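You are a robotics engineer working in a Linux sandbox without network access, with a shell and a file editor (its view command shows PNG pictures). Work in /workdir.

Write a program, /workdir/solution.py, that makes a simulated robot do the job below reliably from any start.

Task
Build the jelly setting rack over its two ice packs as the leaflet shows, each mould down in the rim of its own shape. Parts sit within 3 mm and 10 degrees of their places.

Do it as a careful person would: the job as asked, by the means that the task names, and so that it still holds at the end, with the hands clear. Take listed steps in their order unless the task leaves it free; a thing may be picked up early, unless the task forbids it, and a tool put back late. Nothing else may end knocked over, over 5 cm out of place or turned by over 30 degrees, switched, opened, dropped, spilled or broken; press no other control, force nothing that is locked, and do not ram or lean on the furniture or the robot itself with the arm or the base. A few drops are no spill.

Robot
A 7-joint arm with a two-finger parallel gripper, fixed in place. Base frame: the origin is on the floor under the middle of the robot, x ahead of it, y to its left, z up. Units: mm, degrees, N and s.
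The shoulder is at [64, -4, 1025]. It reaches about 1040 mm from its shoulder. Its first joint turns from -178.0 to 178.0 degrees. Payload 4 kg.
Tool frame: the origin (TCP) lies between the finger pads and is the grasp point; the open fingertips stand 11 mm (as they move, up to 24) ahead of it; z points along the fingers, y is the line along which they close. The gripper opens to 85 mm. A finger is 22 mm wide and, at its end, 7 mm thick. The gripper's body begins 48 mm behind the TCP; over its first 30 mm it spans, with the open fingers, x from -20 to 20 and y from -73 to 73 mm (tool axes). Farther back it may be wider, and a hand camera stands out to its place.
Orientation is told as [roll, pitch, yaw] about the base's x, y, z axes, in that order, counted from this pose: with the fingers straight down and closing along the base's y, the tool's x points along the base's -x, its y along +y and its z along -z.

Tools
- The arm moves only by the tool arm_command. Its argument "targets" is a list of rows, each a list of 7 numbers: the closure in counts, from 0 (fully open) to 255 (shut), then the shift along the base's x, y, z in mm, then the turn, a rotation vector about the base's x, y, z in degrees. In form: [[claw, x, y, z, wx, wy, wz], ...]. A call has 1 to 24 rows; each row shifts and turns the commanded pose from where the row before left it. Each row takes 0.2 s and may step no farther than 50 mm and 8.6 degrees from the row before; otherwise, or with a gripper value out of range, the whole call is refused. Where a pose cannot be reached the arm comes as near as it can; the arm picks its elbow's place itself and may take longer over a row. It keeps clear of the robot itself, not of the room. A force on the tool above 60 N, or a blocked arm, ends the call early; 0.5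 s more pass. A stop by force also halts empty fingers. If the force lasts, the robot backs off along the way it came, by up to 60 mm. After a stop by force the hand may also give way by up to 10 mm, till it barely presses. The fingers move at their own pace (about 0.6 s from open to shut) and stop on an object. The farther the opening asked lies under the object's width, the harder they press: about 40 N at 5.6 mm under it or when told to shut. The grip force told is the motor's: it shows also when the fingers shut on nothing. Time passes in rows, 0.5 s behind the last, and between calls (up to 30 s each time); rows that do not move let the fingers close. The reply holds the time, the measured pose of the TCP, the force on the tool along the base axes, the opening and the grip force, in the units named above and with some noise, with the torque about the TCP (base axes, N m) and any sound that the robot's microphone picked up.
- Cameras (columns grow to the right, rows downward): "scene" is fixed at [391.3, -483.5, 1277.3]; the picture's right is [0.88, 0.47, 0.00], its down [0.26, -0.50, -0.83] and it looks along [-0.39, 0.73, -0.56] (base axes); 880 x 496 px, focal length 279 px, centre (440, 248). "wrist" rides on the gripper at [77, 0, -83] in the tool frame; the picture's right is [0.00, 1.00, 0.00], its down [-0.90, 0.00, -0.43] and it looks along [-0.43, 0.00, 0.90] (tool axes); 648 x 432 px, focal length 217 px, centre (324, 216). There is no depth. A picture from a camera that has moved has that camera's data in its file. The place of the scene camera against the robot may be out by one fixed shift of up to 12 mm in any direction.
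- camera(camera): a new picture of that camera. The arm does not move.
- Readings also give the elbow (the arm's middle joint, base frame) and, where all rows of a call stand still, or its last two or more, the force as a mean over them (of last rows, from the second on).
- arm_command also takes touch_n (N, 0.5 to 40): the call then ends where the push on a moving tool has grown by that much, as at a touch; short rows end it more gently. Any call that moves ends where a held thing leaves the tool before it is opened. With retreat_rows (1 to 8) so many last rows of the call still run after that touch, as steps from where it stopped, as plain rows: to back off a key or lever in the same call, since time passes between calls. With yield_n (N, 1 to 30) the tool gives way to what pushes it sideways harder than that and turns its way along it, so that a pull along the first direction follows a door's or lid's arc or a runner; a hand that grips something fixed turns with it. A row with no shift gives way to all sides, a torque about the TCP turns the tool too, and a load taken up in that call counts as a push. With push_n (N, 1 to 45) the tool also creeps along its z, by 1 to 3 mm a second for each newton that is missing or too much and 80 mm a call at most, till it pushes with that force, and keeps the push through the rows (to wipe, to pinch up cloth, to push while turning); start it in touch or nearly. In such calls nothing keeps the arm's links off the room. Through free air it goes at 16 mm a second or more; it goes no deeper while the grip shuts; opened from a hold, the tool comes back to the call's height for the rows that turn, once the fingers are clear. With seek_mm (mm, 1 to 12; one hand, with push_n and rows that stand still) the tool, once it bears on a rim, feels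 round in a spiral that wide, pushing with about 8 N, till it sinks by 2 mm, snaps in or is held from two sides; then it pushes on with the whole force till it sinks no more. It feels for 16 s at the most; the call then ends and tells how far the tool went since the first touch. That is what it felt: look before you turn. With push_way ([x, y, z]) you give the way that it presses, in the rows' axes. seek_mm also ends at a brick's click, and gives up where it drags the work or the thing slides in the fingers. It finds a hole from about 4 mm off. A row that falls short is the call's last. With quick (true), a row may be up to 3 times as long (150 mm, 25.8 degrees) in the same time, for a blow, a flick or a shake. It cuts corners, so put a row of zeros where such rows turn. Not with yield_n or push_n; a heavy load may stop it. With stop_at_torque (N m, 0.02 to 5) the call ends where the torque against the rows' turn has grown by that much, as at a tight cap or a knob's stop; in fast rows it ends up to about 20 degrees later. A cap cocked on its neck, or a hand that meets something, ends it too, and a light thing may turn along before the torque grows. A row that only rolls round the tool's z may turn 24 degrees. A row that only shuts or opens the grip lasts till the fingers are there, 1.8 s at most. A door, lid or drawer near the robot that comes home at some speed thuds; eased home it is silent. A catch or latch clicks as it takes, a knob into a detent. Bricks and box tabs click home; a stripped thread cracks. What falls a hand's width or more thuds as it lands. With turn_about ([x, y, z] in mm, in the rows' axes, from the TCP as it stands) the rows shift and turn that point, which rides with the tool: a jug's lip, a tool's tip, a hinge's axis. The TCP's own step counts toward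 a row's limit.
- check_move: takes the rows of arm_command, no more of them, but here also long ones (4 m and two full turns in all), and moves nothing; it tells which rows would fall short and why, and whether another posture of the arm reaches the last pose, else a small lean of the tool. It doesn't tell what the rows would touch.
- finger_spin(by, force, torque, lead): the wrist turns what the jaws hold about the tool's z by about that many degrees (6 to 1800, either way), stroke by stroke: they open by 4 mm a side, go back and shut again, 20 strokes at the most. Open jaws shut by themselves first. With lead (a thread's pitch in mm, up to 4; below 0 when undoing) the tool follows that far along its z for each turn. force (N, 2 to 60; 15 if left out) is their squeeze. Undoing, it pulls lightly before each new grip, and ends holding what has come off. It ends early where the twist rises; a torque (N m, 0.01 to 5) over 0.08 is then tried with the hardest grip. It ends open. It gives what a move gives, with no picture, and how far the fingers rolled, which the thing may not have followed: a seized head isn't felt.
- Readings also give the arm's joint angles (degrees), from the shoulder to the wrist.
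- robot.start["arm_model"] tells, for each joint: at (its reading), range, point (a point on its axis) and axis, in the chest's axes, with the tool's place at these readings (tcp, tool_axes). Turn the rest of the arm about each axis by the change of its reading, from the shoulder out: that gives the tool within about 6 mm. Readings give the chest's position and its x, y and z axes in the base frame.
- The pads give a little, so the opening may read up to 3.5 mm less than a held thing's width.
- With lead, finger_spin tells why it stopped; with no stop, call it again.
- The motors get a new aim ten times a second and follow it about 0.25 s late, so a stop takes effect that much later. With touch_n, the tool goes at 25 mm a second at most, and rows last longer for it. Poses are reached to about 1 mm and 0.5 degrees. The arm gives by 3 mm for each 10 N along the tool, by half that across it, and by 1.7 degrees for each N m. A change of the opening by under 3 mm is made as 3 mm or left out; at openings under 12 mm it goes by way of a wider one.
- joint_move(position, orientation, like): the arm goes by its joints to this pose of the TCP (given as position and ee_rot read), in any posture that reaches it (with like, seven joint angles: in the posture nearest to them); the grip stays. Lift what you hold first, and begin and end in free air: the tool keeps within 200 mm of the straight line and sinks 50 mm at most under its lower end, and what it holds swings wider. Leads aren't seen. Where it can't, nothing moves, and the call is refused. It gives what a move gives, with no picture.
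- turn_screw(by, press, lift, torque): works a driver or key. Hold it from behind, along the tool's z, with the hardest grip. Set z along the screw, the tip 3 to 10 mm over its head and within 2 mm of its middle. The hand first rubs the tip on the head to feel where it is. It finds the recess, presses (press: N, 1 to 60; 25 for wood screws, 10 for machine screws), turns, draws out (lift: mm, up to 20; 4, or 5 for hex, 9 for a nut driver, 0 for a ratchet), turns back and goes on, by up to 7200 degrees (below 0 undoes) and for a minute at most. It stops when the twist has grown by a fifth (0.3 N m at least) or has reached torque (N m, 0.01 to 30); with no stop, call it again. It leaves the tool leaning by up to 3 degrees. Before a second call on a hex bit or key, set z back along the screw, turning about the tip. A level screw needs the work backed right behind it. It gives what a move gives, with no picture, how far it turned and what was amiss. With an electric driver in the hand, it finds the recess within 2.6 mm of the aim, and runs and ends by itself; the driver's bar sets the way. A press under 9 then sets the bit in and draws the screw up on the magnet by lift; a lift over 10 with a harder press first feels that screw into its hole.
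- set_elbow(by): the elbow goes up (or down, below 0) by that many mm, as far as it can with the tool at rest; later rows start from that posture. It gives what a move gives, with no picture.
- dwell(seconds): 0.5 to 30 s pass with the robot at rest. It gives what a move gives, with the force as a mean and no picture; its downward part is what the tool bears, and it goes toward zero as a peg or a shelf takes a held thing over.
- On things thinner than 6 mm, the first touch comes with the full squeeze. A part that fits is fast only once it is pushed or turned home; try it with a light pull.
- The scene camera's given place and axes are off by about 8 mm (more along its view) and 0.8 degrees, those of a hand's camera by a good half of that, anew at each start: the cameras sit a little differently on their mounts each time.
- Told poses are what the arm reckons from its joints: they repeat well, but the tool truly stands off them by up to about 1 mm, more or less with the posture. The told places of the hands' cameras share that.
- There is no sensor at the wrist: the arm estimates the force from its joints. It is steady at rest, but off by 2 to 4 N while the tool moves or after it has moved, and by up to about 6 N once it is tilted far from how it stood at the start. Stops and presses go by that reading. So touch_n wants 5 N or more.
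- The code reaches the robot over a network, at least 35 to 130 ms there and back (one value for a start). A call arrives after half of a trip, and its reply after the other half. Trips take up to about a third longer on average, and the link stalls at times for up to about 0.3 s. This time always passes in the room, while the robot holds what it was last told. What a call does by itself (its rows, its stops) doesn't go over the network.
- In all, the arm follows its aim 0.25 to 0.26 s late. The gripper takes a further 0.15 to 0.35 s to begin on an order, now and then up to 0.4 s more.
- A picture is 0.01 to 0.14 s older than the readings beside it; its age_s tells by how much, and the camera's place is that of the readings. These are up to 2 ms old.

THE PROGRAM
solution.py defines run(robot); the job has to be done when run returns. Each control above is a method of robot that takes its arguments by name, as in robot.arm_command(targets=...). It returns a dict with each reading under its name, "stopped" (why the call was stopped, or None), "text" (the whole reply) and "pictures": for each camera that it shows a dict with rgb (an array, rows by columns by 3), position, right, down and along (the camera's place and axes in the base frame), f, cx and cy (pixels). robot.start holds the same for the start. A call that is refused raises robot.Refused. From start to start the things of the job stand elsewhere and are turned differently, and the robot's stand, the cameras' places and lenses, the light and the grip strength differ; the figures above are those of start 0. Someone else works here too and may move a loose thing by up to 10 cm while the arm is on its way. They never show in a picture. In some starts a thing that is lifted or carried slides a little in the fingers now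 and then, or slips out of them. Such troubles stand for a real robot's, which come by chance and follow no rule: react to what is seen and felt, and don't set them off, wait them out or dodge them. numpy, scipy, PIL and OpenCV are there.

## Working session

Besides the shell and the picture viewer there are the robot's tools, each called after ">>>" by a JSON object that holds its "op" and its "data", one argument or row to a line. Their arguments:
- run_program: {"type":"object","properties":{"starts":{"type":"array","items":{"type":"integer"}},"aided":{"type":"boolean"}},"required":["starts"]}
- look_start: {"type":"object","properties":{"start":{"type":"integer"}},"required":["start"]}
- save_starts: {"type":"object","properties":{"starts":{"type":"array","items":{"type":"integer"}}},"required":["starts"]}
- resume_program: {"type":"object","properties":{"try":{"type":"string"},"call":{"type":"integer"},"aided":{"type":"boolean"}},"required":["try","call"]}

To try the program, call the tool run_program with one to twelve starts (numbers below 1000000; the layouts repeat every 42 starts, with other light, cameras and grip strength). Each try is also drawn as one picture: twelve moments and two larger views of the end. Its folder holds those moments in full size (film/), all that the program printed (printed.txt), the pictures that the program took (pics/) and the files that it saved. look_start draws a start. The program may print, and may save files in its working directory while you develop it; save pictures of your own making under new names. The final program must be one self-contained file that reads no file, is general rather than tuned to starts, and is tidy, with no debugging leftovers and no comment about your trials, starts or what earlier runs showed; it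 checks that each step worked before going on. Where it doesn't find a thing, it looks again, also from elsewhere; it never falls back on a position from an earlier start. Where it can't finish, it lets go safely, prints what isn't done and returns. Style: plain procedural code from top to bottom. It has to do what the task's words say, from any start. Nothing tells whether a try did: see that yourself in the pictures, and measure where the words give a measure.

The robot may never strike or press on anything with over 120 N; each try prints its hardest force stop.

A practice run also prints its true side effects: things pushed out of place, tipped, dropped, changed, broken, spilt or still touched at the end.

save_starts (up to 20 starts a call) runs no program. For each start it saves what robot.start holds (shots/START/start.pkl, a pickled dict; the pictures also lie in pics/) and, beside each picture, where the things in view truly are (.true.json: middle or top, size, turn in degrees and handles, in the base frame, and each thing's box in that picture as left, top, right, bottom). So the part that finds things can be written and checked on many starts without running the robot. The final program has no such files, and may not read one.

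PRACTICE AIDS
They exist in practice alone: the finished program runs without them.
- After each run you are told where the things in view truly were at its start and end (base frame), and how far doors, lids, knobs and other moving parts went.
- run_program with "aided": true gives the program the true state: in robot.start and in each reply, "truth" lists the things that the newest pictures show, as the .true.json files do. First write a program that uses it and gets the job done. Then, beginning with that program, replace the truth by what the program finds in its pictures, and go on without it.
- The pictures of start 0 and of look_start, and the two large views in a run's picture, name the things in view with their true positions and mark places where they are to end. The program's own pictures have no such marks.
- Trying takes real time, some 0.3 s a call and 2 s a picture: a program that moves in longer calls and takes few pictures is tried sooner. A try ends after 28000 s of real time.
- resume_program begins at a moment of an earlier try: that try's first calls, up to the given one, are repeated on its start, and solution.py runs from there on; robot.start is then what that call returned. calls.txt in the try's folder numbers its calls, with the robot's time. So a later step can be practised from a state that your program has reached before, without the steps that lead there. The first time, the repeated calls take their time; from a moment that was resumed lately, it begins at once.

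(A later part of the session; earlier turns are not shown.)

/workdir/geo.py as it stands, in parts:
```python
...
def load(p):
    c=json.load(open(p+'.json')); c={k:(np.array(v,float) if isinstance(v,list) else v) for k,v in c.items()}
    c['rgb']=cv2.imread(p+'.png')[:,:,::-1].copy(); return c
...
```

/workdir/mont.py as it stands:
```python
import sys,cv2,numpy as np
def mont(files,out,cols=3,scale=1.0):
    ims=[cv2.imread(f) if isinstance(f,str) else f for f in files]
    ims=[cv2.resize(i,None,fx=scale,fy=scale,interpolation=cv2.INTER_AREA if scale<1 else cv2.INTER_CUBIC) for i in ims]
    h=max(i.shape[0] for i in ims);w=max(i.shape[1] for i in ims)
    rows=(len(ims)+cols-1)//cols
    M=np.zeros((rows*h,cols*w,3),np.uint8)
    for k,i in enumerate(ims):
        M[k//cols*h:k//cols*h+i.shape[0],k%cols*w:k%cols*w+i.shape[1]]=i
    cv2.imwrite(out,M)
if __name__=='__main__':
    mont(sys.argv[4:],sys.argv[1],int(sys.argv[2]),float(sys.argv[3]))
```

```bash
cd /workdir; ls runs/003_start0 runs/003_start0/pics; head -c 2500 runs/003_start0/calls.txt; python3 - <<'E'
import cv2,glob
from mont import mont
f=sorted(glob.glob('runs/003_start0/pics/*wrist.png'))
print(f)
mont([cv2.imread(x)[::-1,::-1].copy() for x in f[1:10]],'view/a.png',3,1)
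mont([cv2.imread(x) for x in f[10:14]],'view/b.png',2,1.5)
E
```

```text
runs/003_start0:
calls.txt
film
film.png
pics
printed.txt
solution.py

runs/003_start0/pics:
000_scene.json
000_scene.png
000_wrist.json
000_wrist.png
002_wrist.json
002_wrist.png
005_wrist.json
005_wrist.png
007_wrist.json
007_wrist.png
009_wrist.json
009_wrist.png
012_wrist.json
012_wrist.png
014_wrist.json
014_wrist.png
016_wrist.json
016_wrist.png
019_wrist.json
019_wrist.png
021_wrist.json
021_wrist.png
023_wrist.json
023_wrist.png
026_wrist.json
026_wrist.png
028_wrist.json
028_wrist.png
031_wrist.json
031_wrist.png
033_wrist.json
033_wrist.png
1 2.6 s arm_command
2 2.7 s camera
3 5.1 s arm_command
4 5.3 s camera
5 7.7 s arm_command
6 7.8 s camera
7 9.2 s arm_command
8 9.4 s camera
9 10.8 s arm_command
10 10.9 s camera
11 12.9 s arm_command
12 13.0 s camera
13 14.3 s arm_command
14 14.4 s camera
15 16.4 s arm_command
16 16.6 s camera
17 18.0 s arm_command
18 18.1 s camera
19 20.0 s arm_command
20 20.1 s camera
21 23.1 s arm_command
22 23.3 s camera
23 26.5 s arm_command
24 26.6 s camera
25 30.0 s arm_command
26 30.2 s camera
27 31.0 s arm_command
28 31.2 s camera
['runs/003_start0/pics/000_wrist.png', 'runs/003_start0/pics/002_wrist.png', 'runs/003_start0/pics/005_wrist.png', 'runs/003_start0/pics/007_wrist.png', 'runs/003_start0/pics/009_wrist.png', 'runs/003_start0/pics/012_wrist.png', 'runs/003_start0/pics/014_wrist.png', 'runs/003_start0/pics/016_wrist.png', 'runs/003_start0/pics/019_wrist.png', 'runs/003_start0/pics/021_wrist.png', 'runs/003_start0/pics/023_wrist.png', 'runs/003_start0/pics/026_wrist.png', 'runs/003_start0/pics/028_wrist.png', 'runs/003_start0/pics/031_wrist.png', 'runs/003_start0/pics/033_wrist.png']
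```

View /workdir/view/a.png

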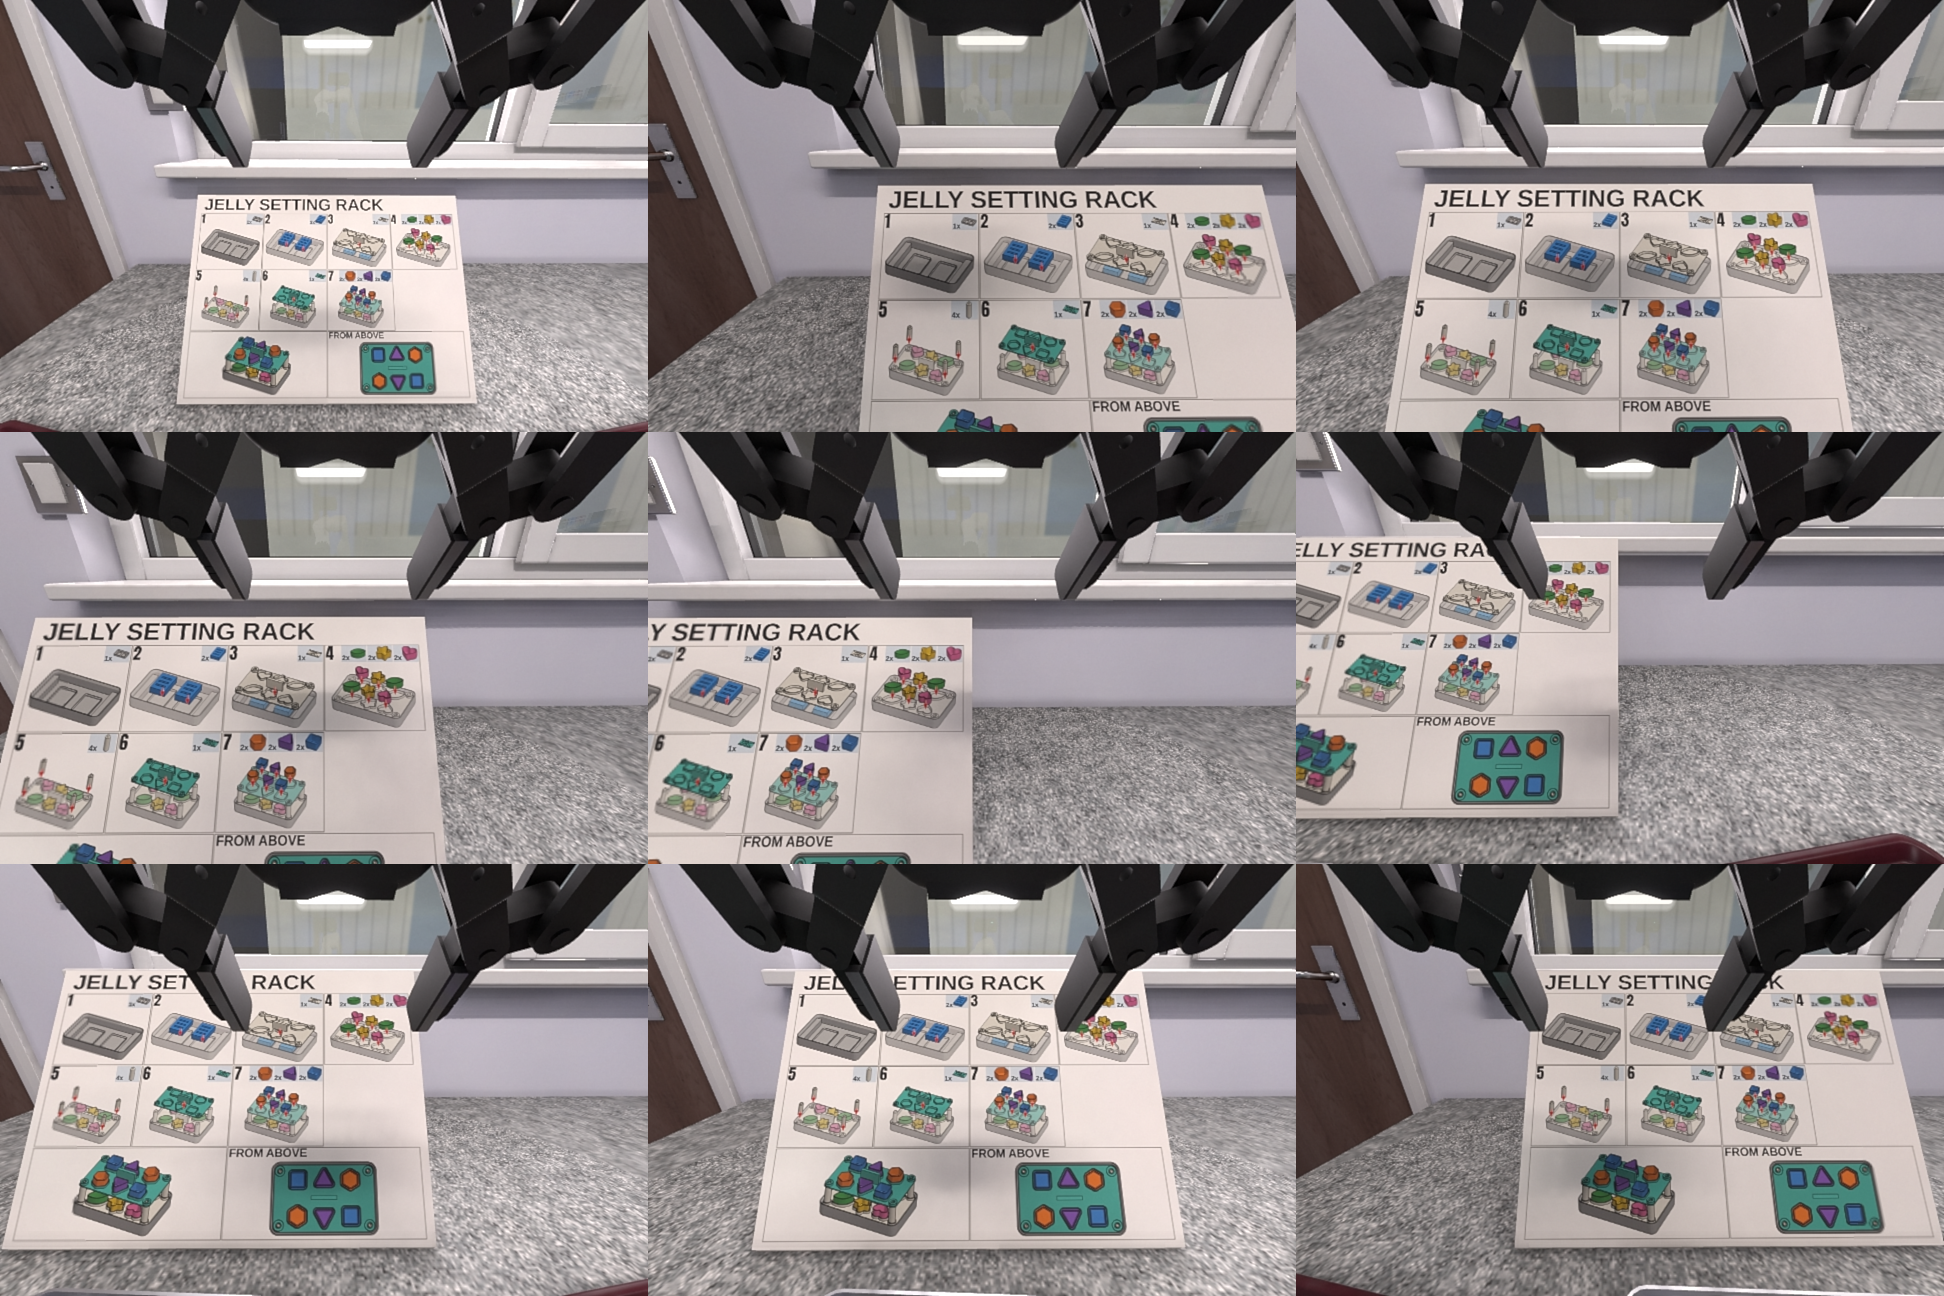

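View /workdir/view/b.png

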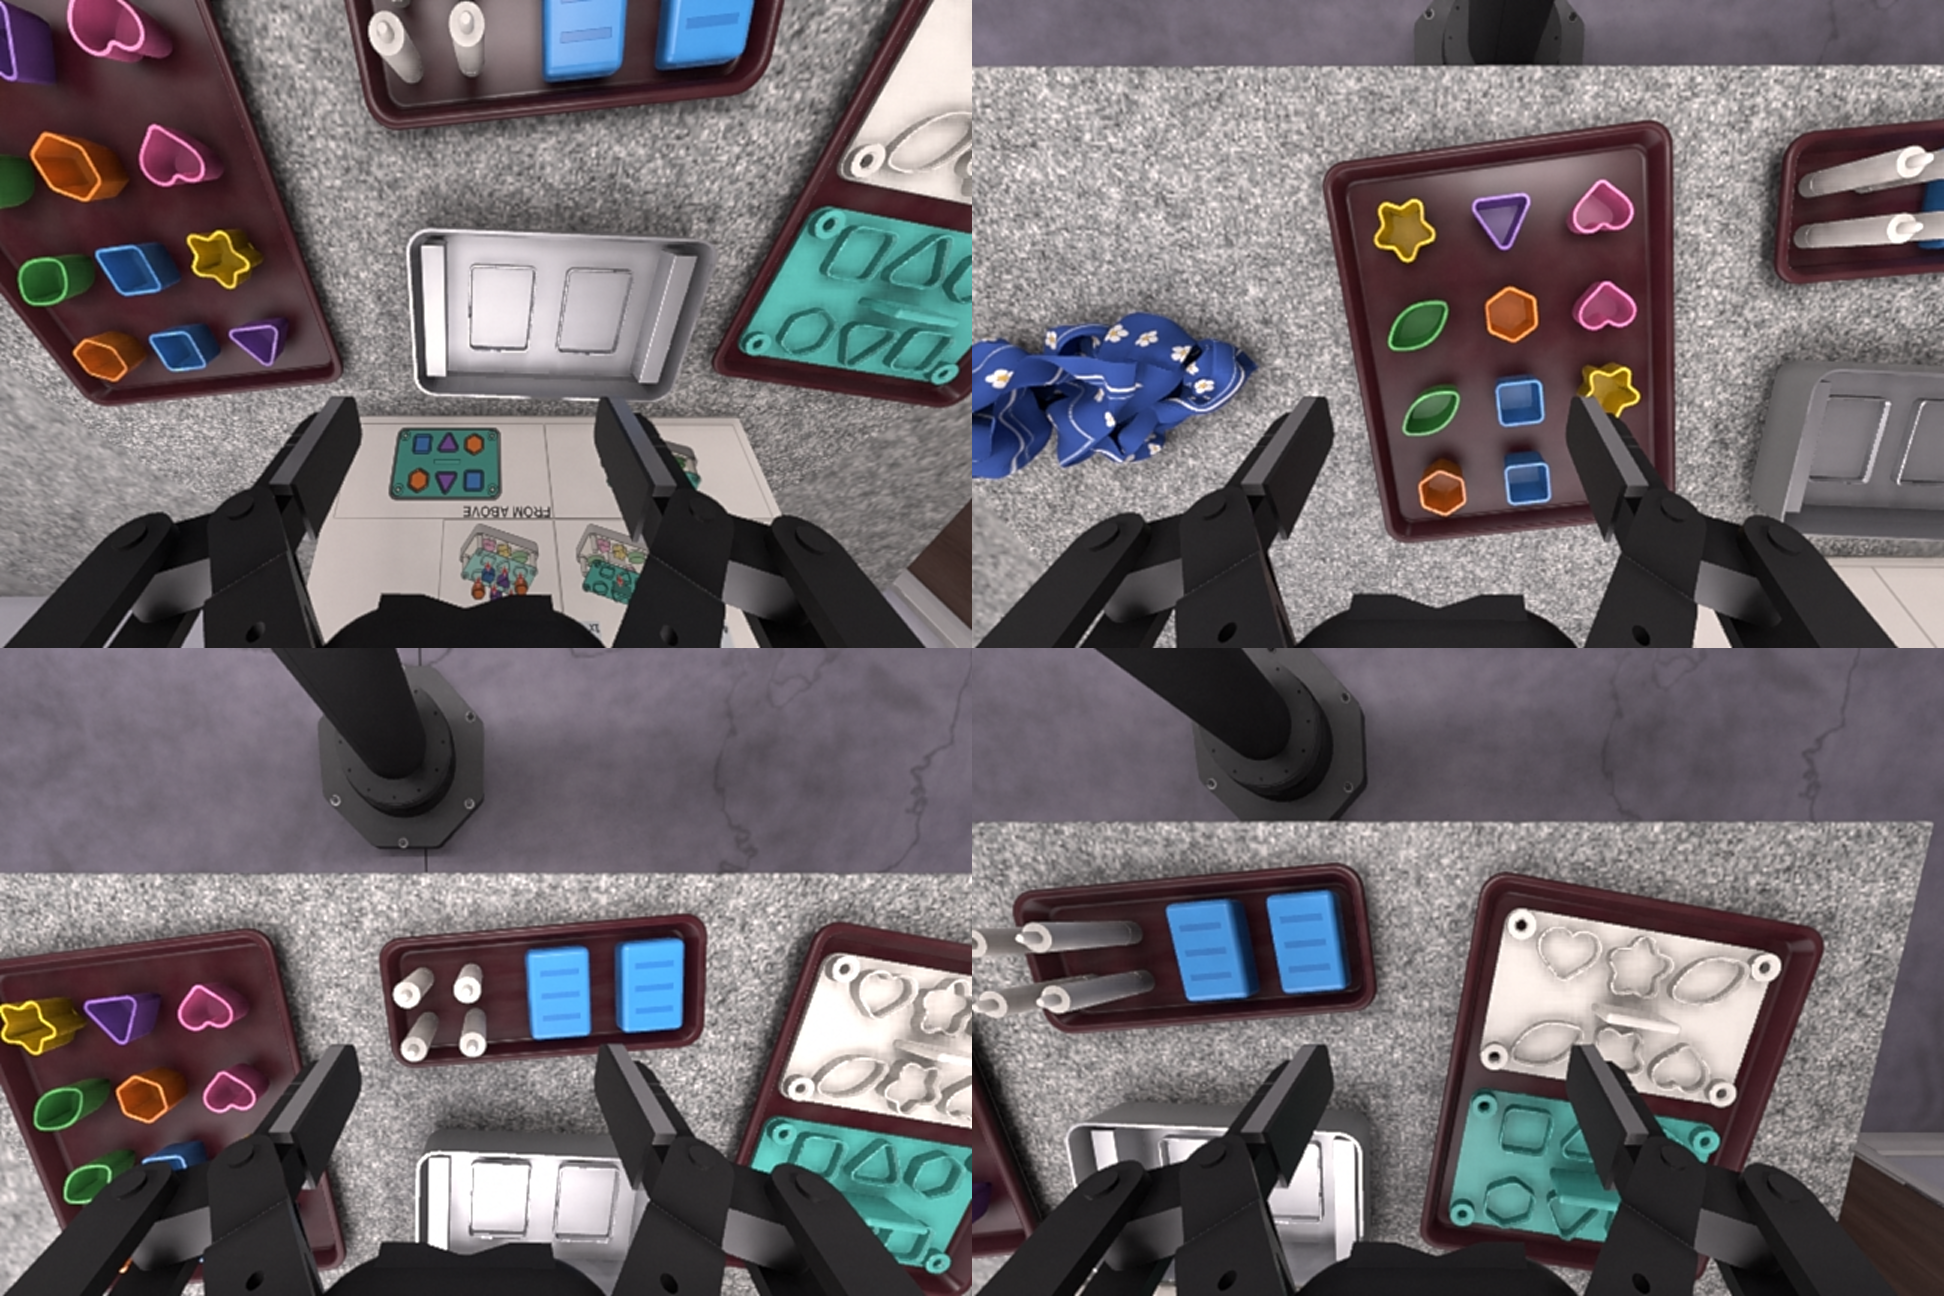

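```bash
cd /workdir; python3 - <<'E'
import cv2,glob
from mont import mont
a=cv2.imread('runs/003_start0/pics/007_wrist.png')[::-1,::-1][200:410,120:540].copy()
b=cv2.imread('runs/003_start0/pics/016_wrist.png')[::-1,::-1][190:400,30:450].copy()
mont([a,b],'view/a.png',1,4)
E
```

```text
(no output)
```

View /workdir/view/a.png

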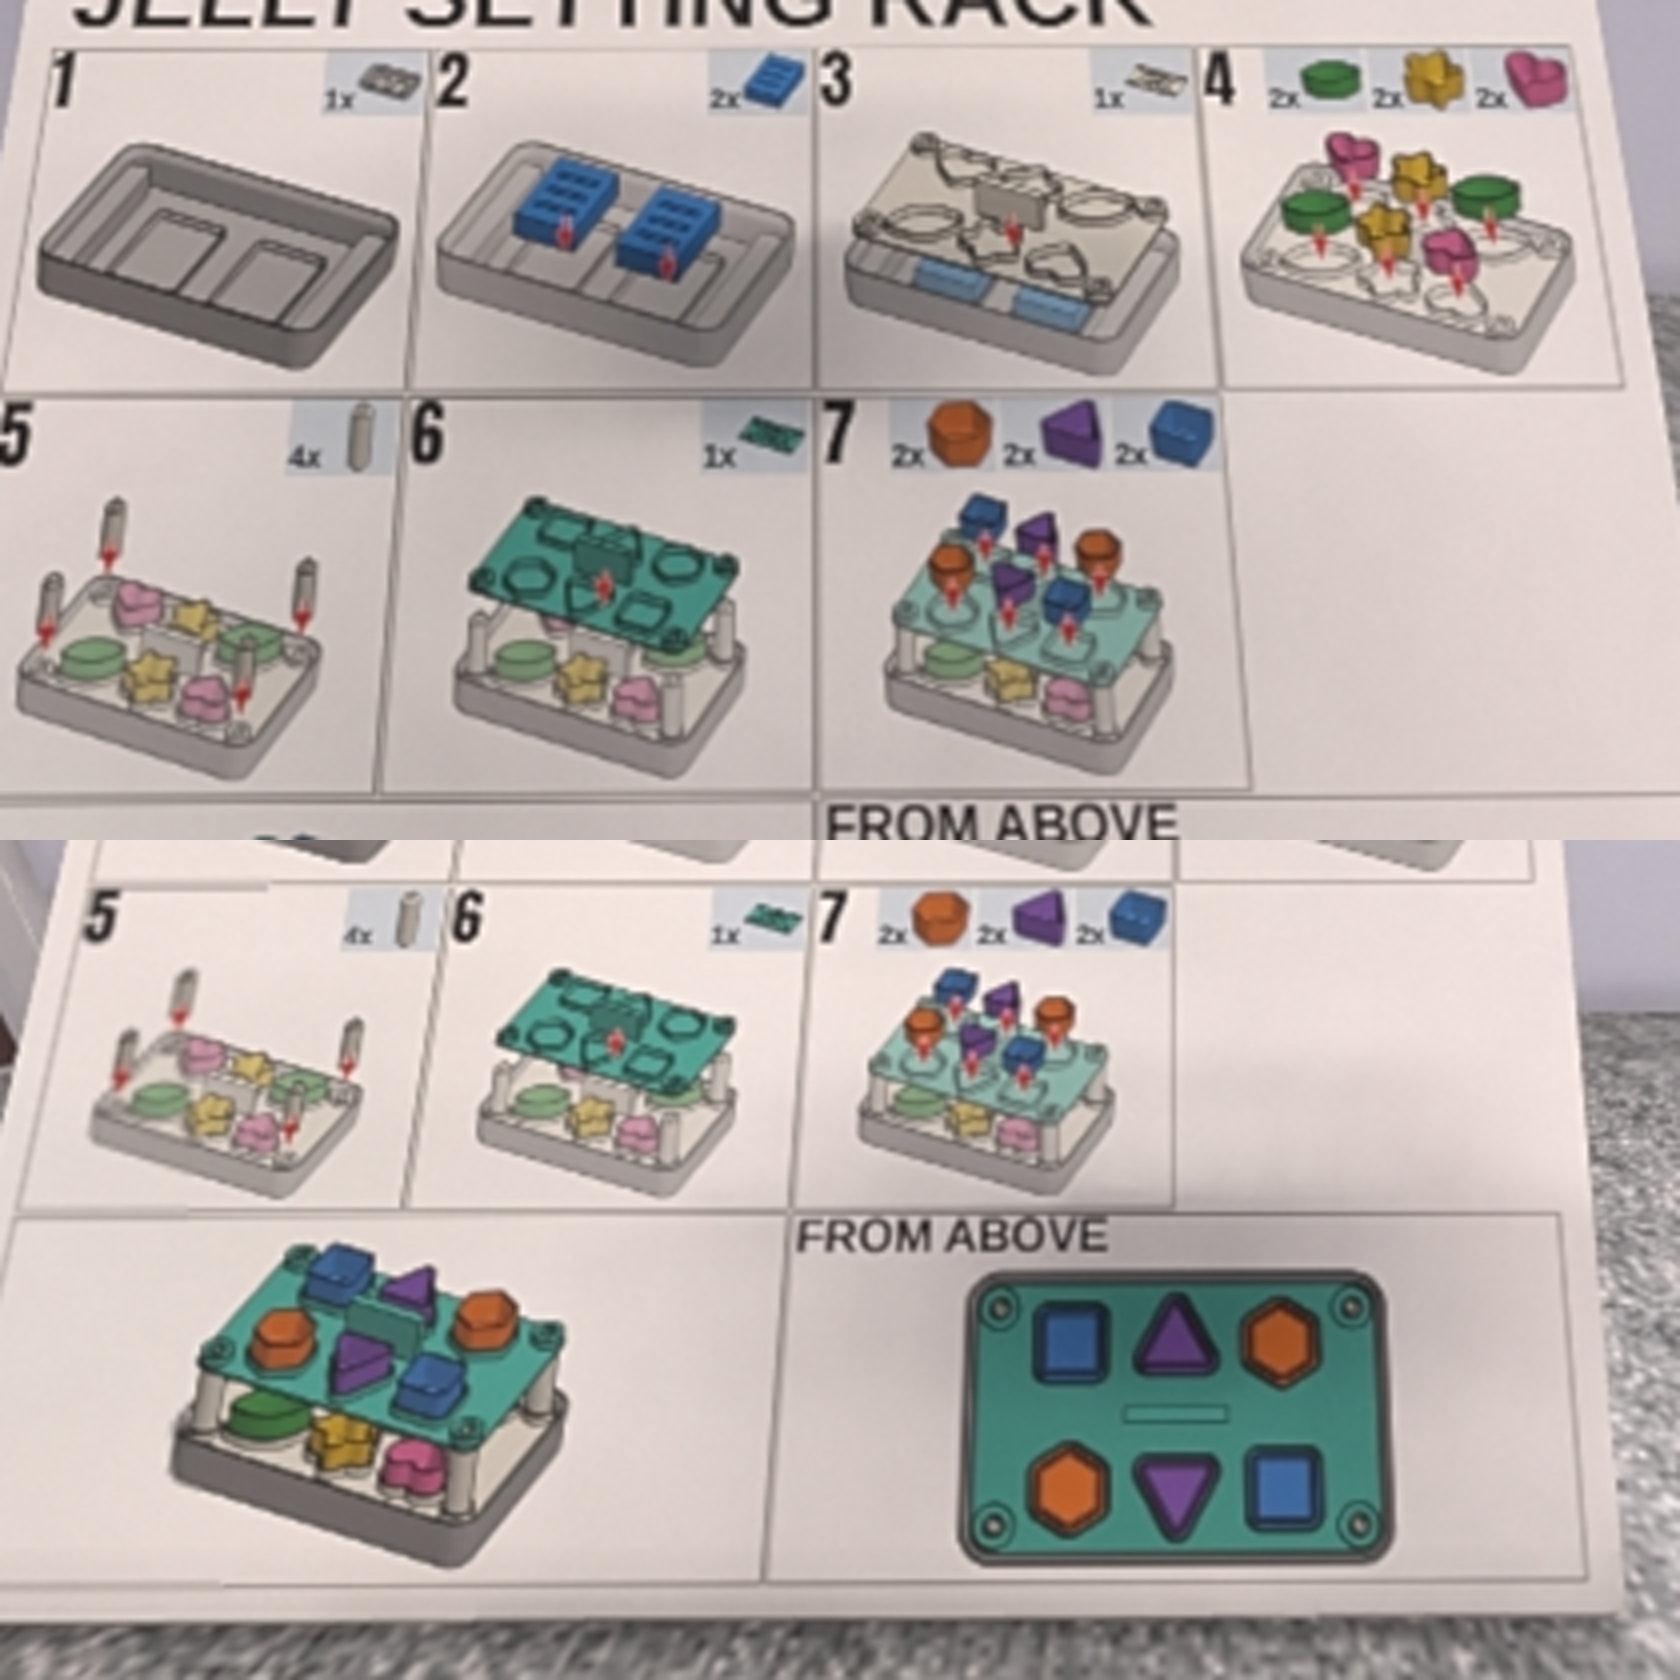

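View /workdir/runs/003_start0/film.png

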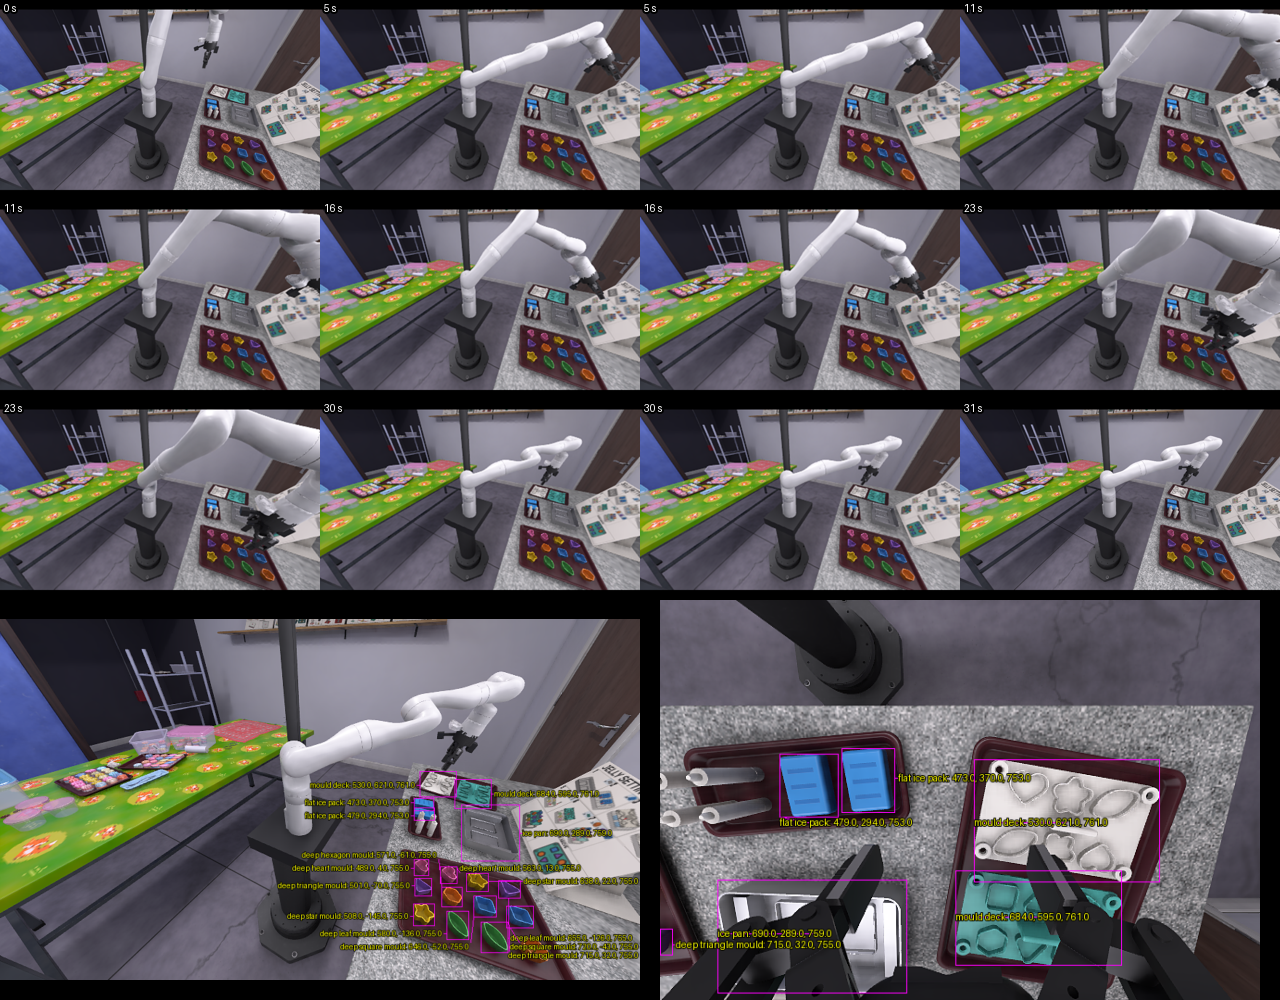

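```bash
cd /workdir; python3 - <<'E'
import pickle,numpy as np
from scipy.spatial.transform import Rotation as Rot
for s in range(20):
    S=pickle.load(open(f'shots/{s}/start.pkl','rb'))
    m=S['arm_model']
    p=np.array(S['position'])
    # zero configuration
    P=np.array(m['point']);A=np.array(m['axis']);tcp=np.array(m['tcp']);T=np.array(m['tool_axes'])
    pts=np.vstack([P,tcp]);A=A.copy()
    for j in range(7):
        R=Rot.from_rotvec(A[j]/np.linalg.norm(A[j])*np.radians(-m['at'][j])).as_matrix()
        pts[j+1:]=(pts[j+1:]-pts[j])@R.T+pts[j];A[j+1:]=A[j+1:]@R.T;T=T@R.T
    print(s,round(np.degrees(np.arctan2(p[1],p[0]-60))),S['joint angles'],S['elbow'],P[0])
    if s in(0,7): print(pts.round(1),A.round(3),T.round(3))
E
```

```text
0 47 [44.5, 14.7, -3.0, 84.2, 0.8, 81.1, 132.5] [140.0, 70.9, 1432.1] [  60.     0.  -128.4]
[[  60.     0.  -128.4]
 [  60.    -5.4    0. ]
 [  60.   -11.8  210.4]
 [  60.    -5.4  420.7]
 [  59.9    1.1  629.2]
 [  59.9    1.2  735. ]
 [  59.9    1.4  902.5]
 [  59.9    1.3 1044.5]] [[ 0.  0.  1.]
 [ 0.  1.  0.]
 [ 0. -0. -1.]
 [ 0.  1. -0.]
 [ 0. -0. -1.]
 [-0.  1.  0.]
 [ 0.  0. -1.]] [[-1.  0. -0.]
 [-0. -1. -0.]
 [-0. -0.  1.]]
1 28 [-0.1, 18.3, -37.9, 91.3, 11.6, 74.4, 140.6] [188.0, -7.0, 1424.8] [  60.     0.  -128.4]
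2 -29 [-0.8, 14.2, 37.9, 84.9, -8.6, 83.9, -141.3] [167.0, -7.9, 1432.1] [  60.     0.  -128.4]
3 14 [-30.5, 24.6, -65.3, 88.0, 22.4, 81.9, 144.0] [201.9, -94.1, 1409.8] [  60.     0.  -128.4]
4 -36 [-23.6, 26.8, 20.8, 76.9, -9.3, 77.9, -135.6] [234.0, -82.2, 1399.1] [  60.     0.  -128.4]
5 -33 [-9.1, 13.8, 32.2, 83.5, -7.4, 84.8, -138.8] [160.9, -23.1, 1433.0] [  60.     0.  -128.4]
6 -36 [-21.7, 26.6, 24.5, 73.8, -10.8, 81.9, -134.6] [234.9, -75.9, 1399.9] [  60.     0.  -128.4]
7 -44 [-41.3, 21.1, 3.7, 82.0, -1.3, 76.9, -134.9] [170.9, -105.1, 1417.1] [  60.     0.  -128.4]
[[ 6.0000e+01  0.0000e+00 -1.2840e+02]
 [ 5.9900e+01 -5.4000e+00  0.0000e+00]
 [ 6.0000e+01 -1.1700e+01  2.1040e+02]
 [ 6.0000e+01 -5.3000e+00  4.2080e+02]
 [ 6.0000e+01  1.0000e+00  6.2930e+02]
 [ 6.0100e+01  1.2000e+00  7.3520e+02]
 [ 6.0000e+01  1.4000e+00  9.0260e+02]
 [ 6.0000e+01  1.3000e+00  1.0447e+03]] [[ 0.  0.  1.]
 [ 0.  1.  0.]
 [-0. -0. -1.]
 [ 0.  1.  0.]
 [ 0. -0. -1.]
 [ 0.  1. -0.]
 [ 0.  0. -1.]] [[-1. -0. -0.]
 [ 0. -1. -0.]
 [-0. -0.  1.]]
8 -33 [-13.7, 26.9, 32.3, 73.4, -14.1, 83.5, -135.2] [247.1, -52.1, 1397.9] [  60.     0.  -128.4]
9 -8 [119.6, -47.7, 77.2, 92.1, 46.7, 97.9, 140.1] [220.9, -262.0, 1312.9] [  60.     0.  -128.4]
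10 37 [31.1, 24.0, -9.1, 72.8, 3.7, 83.4, 140.0] [209.1, 83.0, 1409.9] [  60.     0.  -128.4]
11 56 [55.3, 17.4, -0.1, 91.6, 0.0, 70.9, 124.7] [135.7, 100.1, 1426.0] [  60.     0.  -128.4]
12 -25 [-2.7, 28.1, 36.7, 79.4, -16.8, 77.8, -140.5] [261.0, -16.2, 1393.9] [  60.     0.  -128.4]
13 -10 [15.3, 27.7, 42.2, 77.1, -18.4, 82.0, -153.8] [254.0, 46.2, 1395.0] [  60.     0.  -128.4]
14 -44 [-32.0, 25.1, 19.0, 79.1, -8.2, 77.1, -128.8] [210.1, -101.1, 1404.9] [  60.     0.  -128.4]
15 -31 [-11.4, 13.3, 26.1, 83.5, -5.9, 84.5, -142.5] [156.2, -25.1, 1434.0] [  60.     0.  -128.4]
16 -18 [6.6, 14.3, 32.3, 92.0, -7.8, 75.9, -153.2] [167.0, 5.9, 1432.0] [  60.     0.  -128.4]
17 -35 [-16.0, 16.4, 27.0, 79.4, -7.4, 86.0, -137.4] [175.1, -39.0, 1428.0] [  60.     0.  -128.4]
18 -37 [-21.7, 26.2, 27.3, 67.5, -11.7, 88.9, -133.3] [233.1, -75.0, 1401.0] [  60.     0.  -128.4]
19 1 [-28.8, 35.2, -52.3, 80.5, 27.8, 77.7, 155.9] [264.8, -122.1, 1372.0] [  60.     0.  -128.4]
```

```bash
cd /workdir; cat > lib0.py <<'E'
import numpy as np, pickle
from scipy.spatial.transform import Rotation as Rot
R0=np.diag([-1.,1.,-1.])
S={'log':[]}
def axes(yaw,lean,roll=0):
    return Rot.from_euler('ZYX',[yaw,-lean,180+roll],degrees=True).as_matrix()
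def meas(r):
    return np.array(r['position'],float),Rot.from_euler('xyz',r['ee_rot'],degrees=True).as_matrix()@R0
def reach(p,R):
    return np.linalg.norm(np.array(p)-309.5*R[:,2]-[60,0,1024.7])
def init(robot):
    p=np.array([450,100,1040.]);R=axes(0,10)
    r=robot.joint_move(position=list(p),orientation=list(Rot.from_matrix(R@R0).as_euler('xyz',degrees=True)),like=[15,15,0,90,0,70,-15])
    print(r['text'])
    S['p'],S['R']=meas(r);S['g']=0
def go(robot,p,R,g=None,step=45,quiet=False,**kw):
    if g is not None: S['g']=g
    p=np.array(p,float)
    if reach(p,R)>732: print('OUT OF REACH',p,reach(p,R)); return None
    d=p-S['p']; w=np.degrees(Rot.from_matrix(R@S['R'].T).as_rotvec())
    n=max(1,int(np.ceil(max(np.linalg.norm(d)/step,np.linalg.norm(w)/8))))
    rows=[[S['g'],*map(float,d/n),*map(float,w/n)]]*n
    while rows:
        r=robot.arm_command(targets=rows[:24],**kw); rows=rows[24:]
    S['p']=p;S['R']=R
    q,Q=meas(r)
    if not quiet: print('go',p.round(1),'reach %.0f'%reach(p,R),'err',(q-p).round(1),np.degrees(Rot.from_matrix(Q@R.T).as_rotvec()).round(1),r['stopped'],r['contact_force'],r['gripper_width'],r['joint angles'])
    if r['stopped'] or np.linalg.norm(q-p)>5: S['p'],S['R']=q,Q
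    return r
def snap(robot):
    r=robot.camera(camera='wrist'); S['log'].append(r); return r
def view(robot,target,yaw,lean,dist,row=170):
    R=axes(yaw,lean); a=np.radians(25.5)+np.arctan((row-216)/217.)
    c=np.array(target,float)-dist*(R@[-np.sin(a),0,np.cos(a)])
    p=c-R@[77,0,-83.]
    if go(robot,p,R): return snap(robot)
E
cat lib0.py > solution.py; cat >> solution.py <<'E'
def run(robot):
    init(robot)
    r=snap(robot); print(r['text'], r.keys())
    for t,yaw,lean,d in [((551,-30,760),0,25,260),((551,-30,760),70,15,230),((551,-30,760),-70,15,230),((480,-30,760),0,15,160),((620,-30,760),0,25,160),((551,-80,760),-90,25,160),((551,40,760),90,25,160),
        ((632,273,760),0,25,250),((632,273,760),0,25,170),((632,273,760),70,25,200),((632,273,760),-70,25,200),((632,223,760),-90,-10,190),((632,323,760),90,-10,190),
        ((450,280,760),0,20,230),((450,280,760),90,20,230),((450,280,760),-90,20,230),((450,330,760),0,20,160),((447,205,790),0,-20,190),((447,205,790),0,25,160),((447,205,790),-90,-20,190),
        ((520,600,750),45,25,260),((441,605,750),90,25,180),((441,605,750),45,25,160),((441,550,750),90,25,140),((441,605,750),90,5,190),((597,603,750),45,30,180),((597,550,750),45,30,150),((597,603,750),70,50,200)]:
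        view(robot,t,yaw,lean,d)
    pickle.dump(S['log'],open('log.pkl','wb'))
E
python3 - <<'E'
exec(open('/workdir/lib0.py').read())
import re
src=open('/workdir/solution.py').read()
L=eval(re.search(r'in (\[\(\(551.*?\]):',src,re.S).group(1))
for t,yaw,lean,dist in L:
    R=axes(yaw,lean); a=np.radians(25.5)+np.arctan((170-216)/217.)
    c=np.array(t,float)-dist*(R@[-np.sin(a),0,np.cos(a)])
    p=c-R@[77,0,-83.]
    print(t,yaw,lean,p.round(),c.round(),round(reach(p,R)))
E
```

```text
(551, -30, 760) 0 25 [465. -30. 907.] [ 499.  -30. 1015.] 320
(551, -30, 760) 70 15 [531. -85. 890.] [549. -36. 990.] 499
(551, -30, 760) -70 15 [531.  25. 890.] [549. -24. 990.] 483
(480, -30, 760) 0 15 [423. -30. 820.] [476. -30. 920.] 300
(620, -30, 760) 0 25 [553. -30. 809.] [588. -30. 917.] 370
(551, -80, 760) -90 25 [551. -13. 809.] [551. -48. 917.] 509
(551, 40, 760) 90 25 [551. -27. 809.] [551.   8. 917.] 520
(632, 273, 760) 0 25 [548. 273. 897.] [ 582.  273. 1005.] 475
(632, 273, 760) 0 25 [563. 273. 819.] [598. 273. 927.] 468
(632, 273, 760) 70 25 [607. 203. 848.] [618. 236. 956.] 519
(632, 273, 760) -70 25 [607. 343. 848.] [618. 310. 956.] 693
(632, 223, 760) -90 -10 [632. 237. 866.] [632. 147. 934.] 618
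(632, 323, 760) 90 -10 [632. 309. 866.] [632. 399. 934.] 693
(450, 280, 760) 0 20 [380. 280. 884.] [424. 280. 989.] 383
(450, 280, 760) 90 20 [450. 210. 884.] [450. 254. 989.] 431
(450, 280, 760) -90 20 [450. 350. 884.] [450. 306. 989.] 618
(450, 330, 760) 0 20 [388. 330. 815.] [432. 330. 919.] 406
(447, 205, 790) 0 -20 [451. 205. 897.] [552. 205. 948.] 562
(447, 205, 790) 0 25 [380. 205. 839.] [415. 205. 947.] 295
(447, 205, 790) -90 -20 [447. 201. 897.] [447. 100. 948.] 430
(520, 600, 750) 45 25 [459. 539. 897.] [ 483.  563. 1005.] 563
(441, 605, 750) 90 25 [441. 535. 819.] [441. 569. 926.] 560
(441, 605, 750) 45 25 [394. 558. 799.] [419. 583. 907.] 527
(441, 550, 750) 90 25 [441. 487. 779.] [441. 522. 887.] 523
(441, 605, 750) 90 5 [441. 564. 849.] [441. 633. 938.] 671
(597, 603, 750) 45 30 [543. 549. 812.] [561. 567. 923.] 580
(597, 550, 750) 45 30 [549. 502. 783.] [567. 520. 894.] 547
(597, 603, 750) 70 50 [561. 505. 799.] [556. 491. 911.] 507
```

```bash
cd /workdir; python3 - <<'E'
s=open('lib0.py').read()
s=s.replace("    if go(robot,p,R): return snap(robot)","""    y0,l0=S.get('yl',(0,10))
    m=(p+S['p'])/2; m[2]=max(m[2],900)
    go(robot,m,axes((yaw+y0)/2,max(10,(lean+l0)/2)),quiet=True)
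    if go(robot,p,R):
        S['yl']=(yaw,lean); return snap(robot)""")
open('lib0.py','w').write(s)
t=open('solution.py').read()
t=s+t[t.index('def run'):].replace('90,25,140','90,25,152').replace('45,30,150','45,30,155')
open('solution.py','w').write(t)
E
```

```text
(no output)
```

>>> {"op": "run_program", "data": {
  "starts": [6],
  "aided": true
}}

```text
start 6: the program ran to its end; ended at 108 s after 86 calls; force stops 0; side effects: none; picture: runs/004_start6/film.png
truly, at the start (base frame, mm): ice pan middle [632.0, 273.0, 759.0], turned -84.0 degrees; flat ice pack middle [454.0, 364.0, 753.0], turned -93.0 degrees; flat ice pack middle [449.0, 288.0, 753.0], turned -93.0 degrees; mould deck middle [441.0, 605.0, 761.0], turned -91.0 degrees; deep heart mould middle [527.0, 40.0, 755.0], turned -93.0 degrees; deep heart mould middle [452.0, 44.0, 755.0], turned -93.0 degrees; deep star mould middle [445.0, -106.0, 755.0], turned -93.0 degrees; deep star mould middle [602.0, 36.0, 755.0], turned -93.0 degrees; deep leaf mould middle [593.0, -114.0, 755.0], turned -93.0 degrees; deep leaf mould middle [518.0, -110.0, 755.0], turned -93.0 degrees; mould deck middle [597.0, 603.0, 761.0], turned -91.0 degrees; deep square mould middle [672.0, -42.0, 755.0], turned -93.0 degrees; deep square mould middle [597.0, -39.0, 755.0], turned -93.0 degrees; deep triangle mould middle [451.0, -31.0, 755.0], turned -93.0 degrees; deep triangle mould middle [680.0, 32.0, 755.0], turned -93.0 degrees; deep hexagon mould middle [522.0, -35.0, 755.0], turned -93.0 degrees
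truly, at the end (base frame, mm): ice pan middle [632.0, 273.0, 759.0], turned -84.0 degrees; flat ice pack middle [454.0, 364.0, 753.0], turned -93.0 degrees; flat ice pack middle [449.0, 288.0, 753.0], turned -93.0 degrees; mould deck middle [441.0, 605.0, 761.0], turned -91.0 degrees; deep heart mould middle [527.0, 40.0, 755.0], turned -93.0 degrees; deep heart mould middle [452.0, 44.0, 755.0], turned -93.0 degrees; deep star mould middle [445.0, -106.0, 755.0], turned -93.0 degrees; deep star mould middle [602.0, 36.0, 755.0], turned -93.0 degrees; deep leaf mould middle [593.0, -114.0, 755.0], turned -93.0 degrees; deep leaf mould middle [518.0, -110.0, 755.0], turned -93.0 degrees; mould deck middle [597.0, 603.0, 761.0], turned -91.0 degrees; deep square mould middle [672.0, -42.0, 755.0], turned -93.0 degrees; deep square mould middle [597.0, -39.0, 755.0], turned -93.0 degrees; deep triangle mould middle [449.0, -1.0, 755.0], turned -96.0 degrees; deep triangle mould middle [680.0, 32.0, 755.0], turned -93.0 degrees; deep hexagon mould middle [522.0, -35.0, 755.0], turned -93.0 degrees
7] [ 0.2  0.1 -0.4] None [1.7, -0.5, -1.0] 85.2 [52.6, 66.4, 34.1, 40.2, -7.1, 85.2, -104.8]
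go [632.  237.4 865.8] reach 618 err [-0.8  1.9 -0. ] [0.3 0.2 0.1] None [1.4, -1.3, 0.1] 85.2 [28.3, 49.6, 22.2, 66.8, -29.4, 66.4, -91.6]
go [632.  308.6 865.8] reach 693 err [-0.9  2.5 -0.8] [-0.1 -0.2 -0.1] None [1.3, -1.1, -0.9] 85.2 [30.2, 61.4, -8.0, 39.6, 15.5, 85.1, 53.4]
go [380.1 280.  884.2] reach 383 err [-1.3  2.6  0.7] [-0.1  0.1 -0.1] None [0.2, -0.8, 0.0] 85.2 [81.9, 24.1, 38.6, 119.7, -0.3, 27.3, -47.5]
go [450.  210.1 884.2] reach 431 err [-1.8  2.3  0.5] [-0.4 -0.3 -0. ] None [2.2, -1.0, -0.2] 85.2 [-12.5, 32.3, -40.2, 109.3, 3.4, 37.2, 65.8]
go [450.  349.9 884.2] reach 618 err [-1.2  3.1 -0.2] [ 0.1 -0.  -0.2] None [1.2, -2.4, 0.0] 85.2 [70.3, 54.0, 46.3, 67.1, -19.7, 82.9, -120.2]
go [388.  330.  814.7] reach 406 err [-2.4  2.3 -0.2] [-0.4  0.1 -0.1] None [1.0, -0.6, -1.1] 85.2 [74.6, 35.7, 25.7, 114.9, 4.9, 20.8, -59.2]
go [451.2 205.  896.7] reach 562 err [-2.3  2.8  0.7] [0.  0.  0.1] None [0.0, -2.3, 0.7] 85.2 [29.0, 39.5, 10.9, 81.9, -13.6, 78.7, -14.3]
go [380.5 205.  839. ] reach 295 err [-2.1  2.6  0.2] [ 0.   0.4 -0.3] None [0.8, -0.4, -0.3] 85.2 [76.4, 25.9, 37.9, 136.1, 15.1, 4.9, -59.1]
go [447.  200.8 896.7] reach 430 err [-1.7  1.6 -0.8] [0.3 0.3 0. ] None [1.2, -0.8, 0.3] 85.2 [35.7, 26.3, 30.3, 111.0, -43.6, 52.1, -68.9]
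go [458.9 538.9 897. ] reach 563 err [-1.4  2.3 -0.3] [-0.5 -0.1 -0.1] None [0.5, -1.2, -2.2] 85.2 [58.7, 41.0, 5.0, 80.6, 2.8, 34.3, -12.6]
go [441.  534.5 818.6] reach 560 err [-1.5  2.6  0.4] [-0.1 -0.3 -0.1] None [-0.5, -0.5, 0.3] 85.2 [33.2, 51.7, -25.5, 81.1, 5.8, 31.2, 39.2]
go [394. 558. 799.] reach 527 err [-1.3  2.4  0.4] [-0.1  0.  -0.1] None [0.3, -0.4, 0.5] 85.2 [68.8, 47.7, 10.3, 89.3, 0.6, 19.8, -19.2]
go [441.  485.1 791.2] reach 522 err [-1.5  2.3 -0.1] [-0.2 -0.4 -0.3] None [0.6, -0.1, 0.2] 85.2 [27.7, 51.4, -26.8, 90.1, 6.7, 24.2, 42.2]
go [441.  563.7 848.5] reach 671 err [-0.8  2.4  0.3] [-0.3 -0.3 -0.2] None [-0.6, -1.5, 0.5] 85.2 [49.5, 59.5, -15.8, 47.4, 11.9, 70.3, 29.0]
go [543.1 549.1 812.2] reach 580 err [-0.8  2.7  2.2] [-0.4  0.   0.1] None [0.8, -1.2, 1.8] 85.2 [49.9, 52.7, 0.2, 75.9, 6.4, 21.9, -10.1]
go [548.1 501.1 788.3] reach 546 err [-1.8  3.3  1.5] [-0.3  0.1  0. ] None [0.0, -0.4, 1.2] 85.2 [45.6, 51.7, -1.2, 84.6, 6.8, 14.1, -7.2]
go [561.2 504.5 798.5] reach 507 err [-2.1  3.1  0.2] [-0.3 -0.1 -0.3] None [0.5, -1.0, 0.2] 85.2 [13.0, 61.9, -36.4, 93.4, 24.9, -7.9, 22.9]
```

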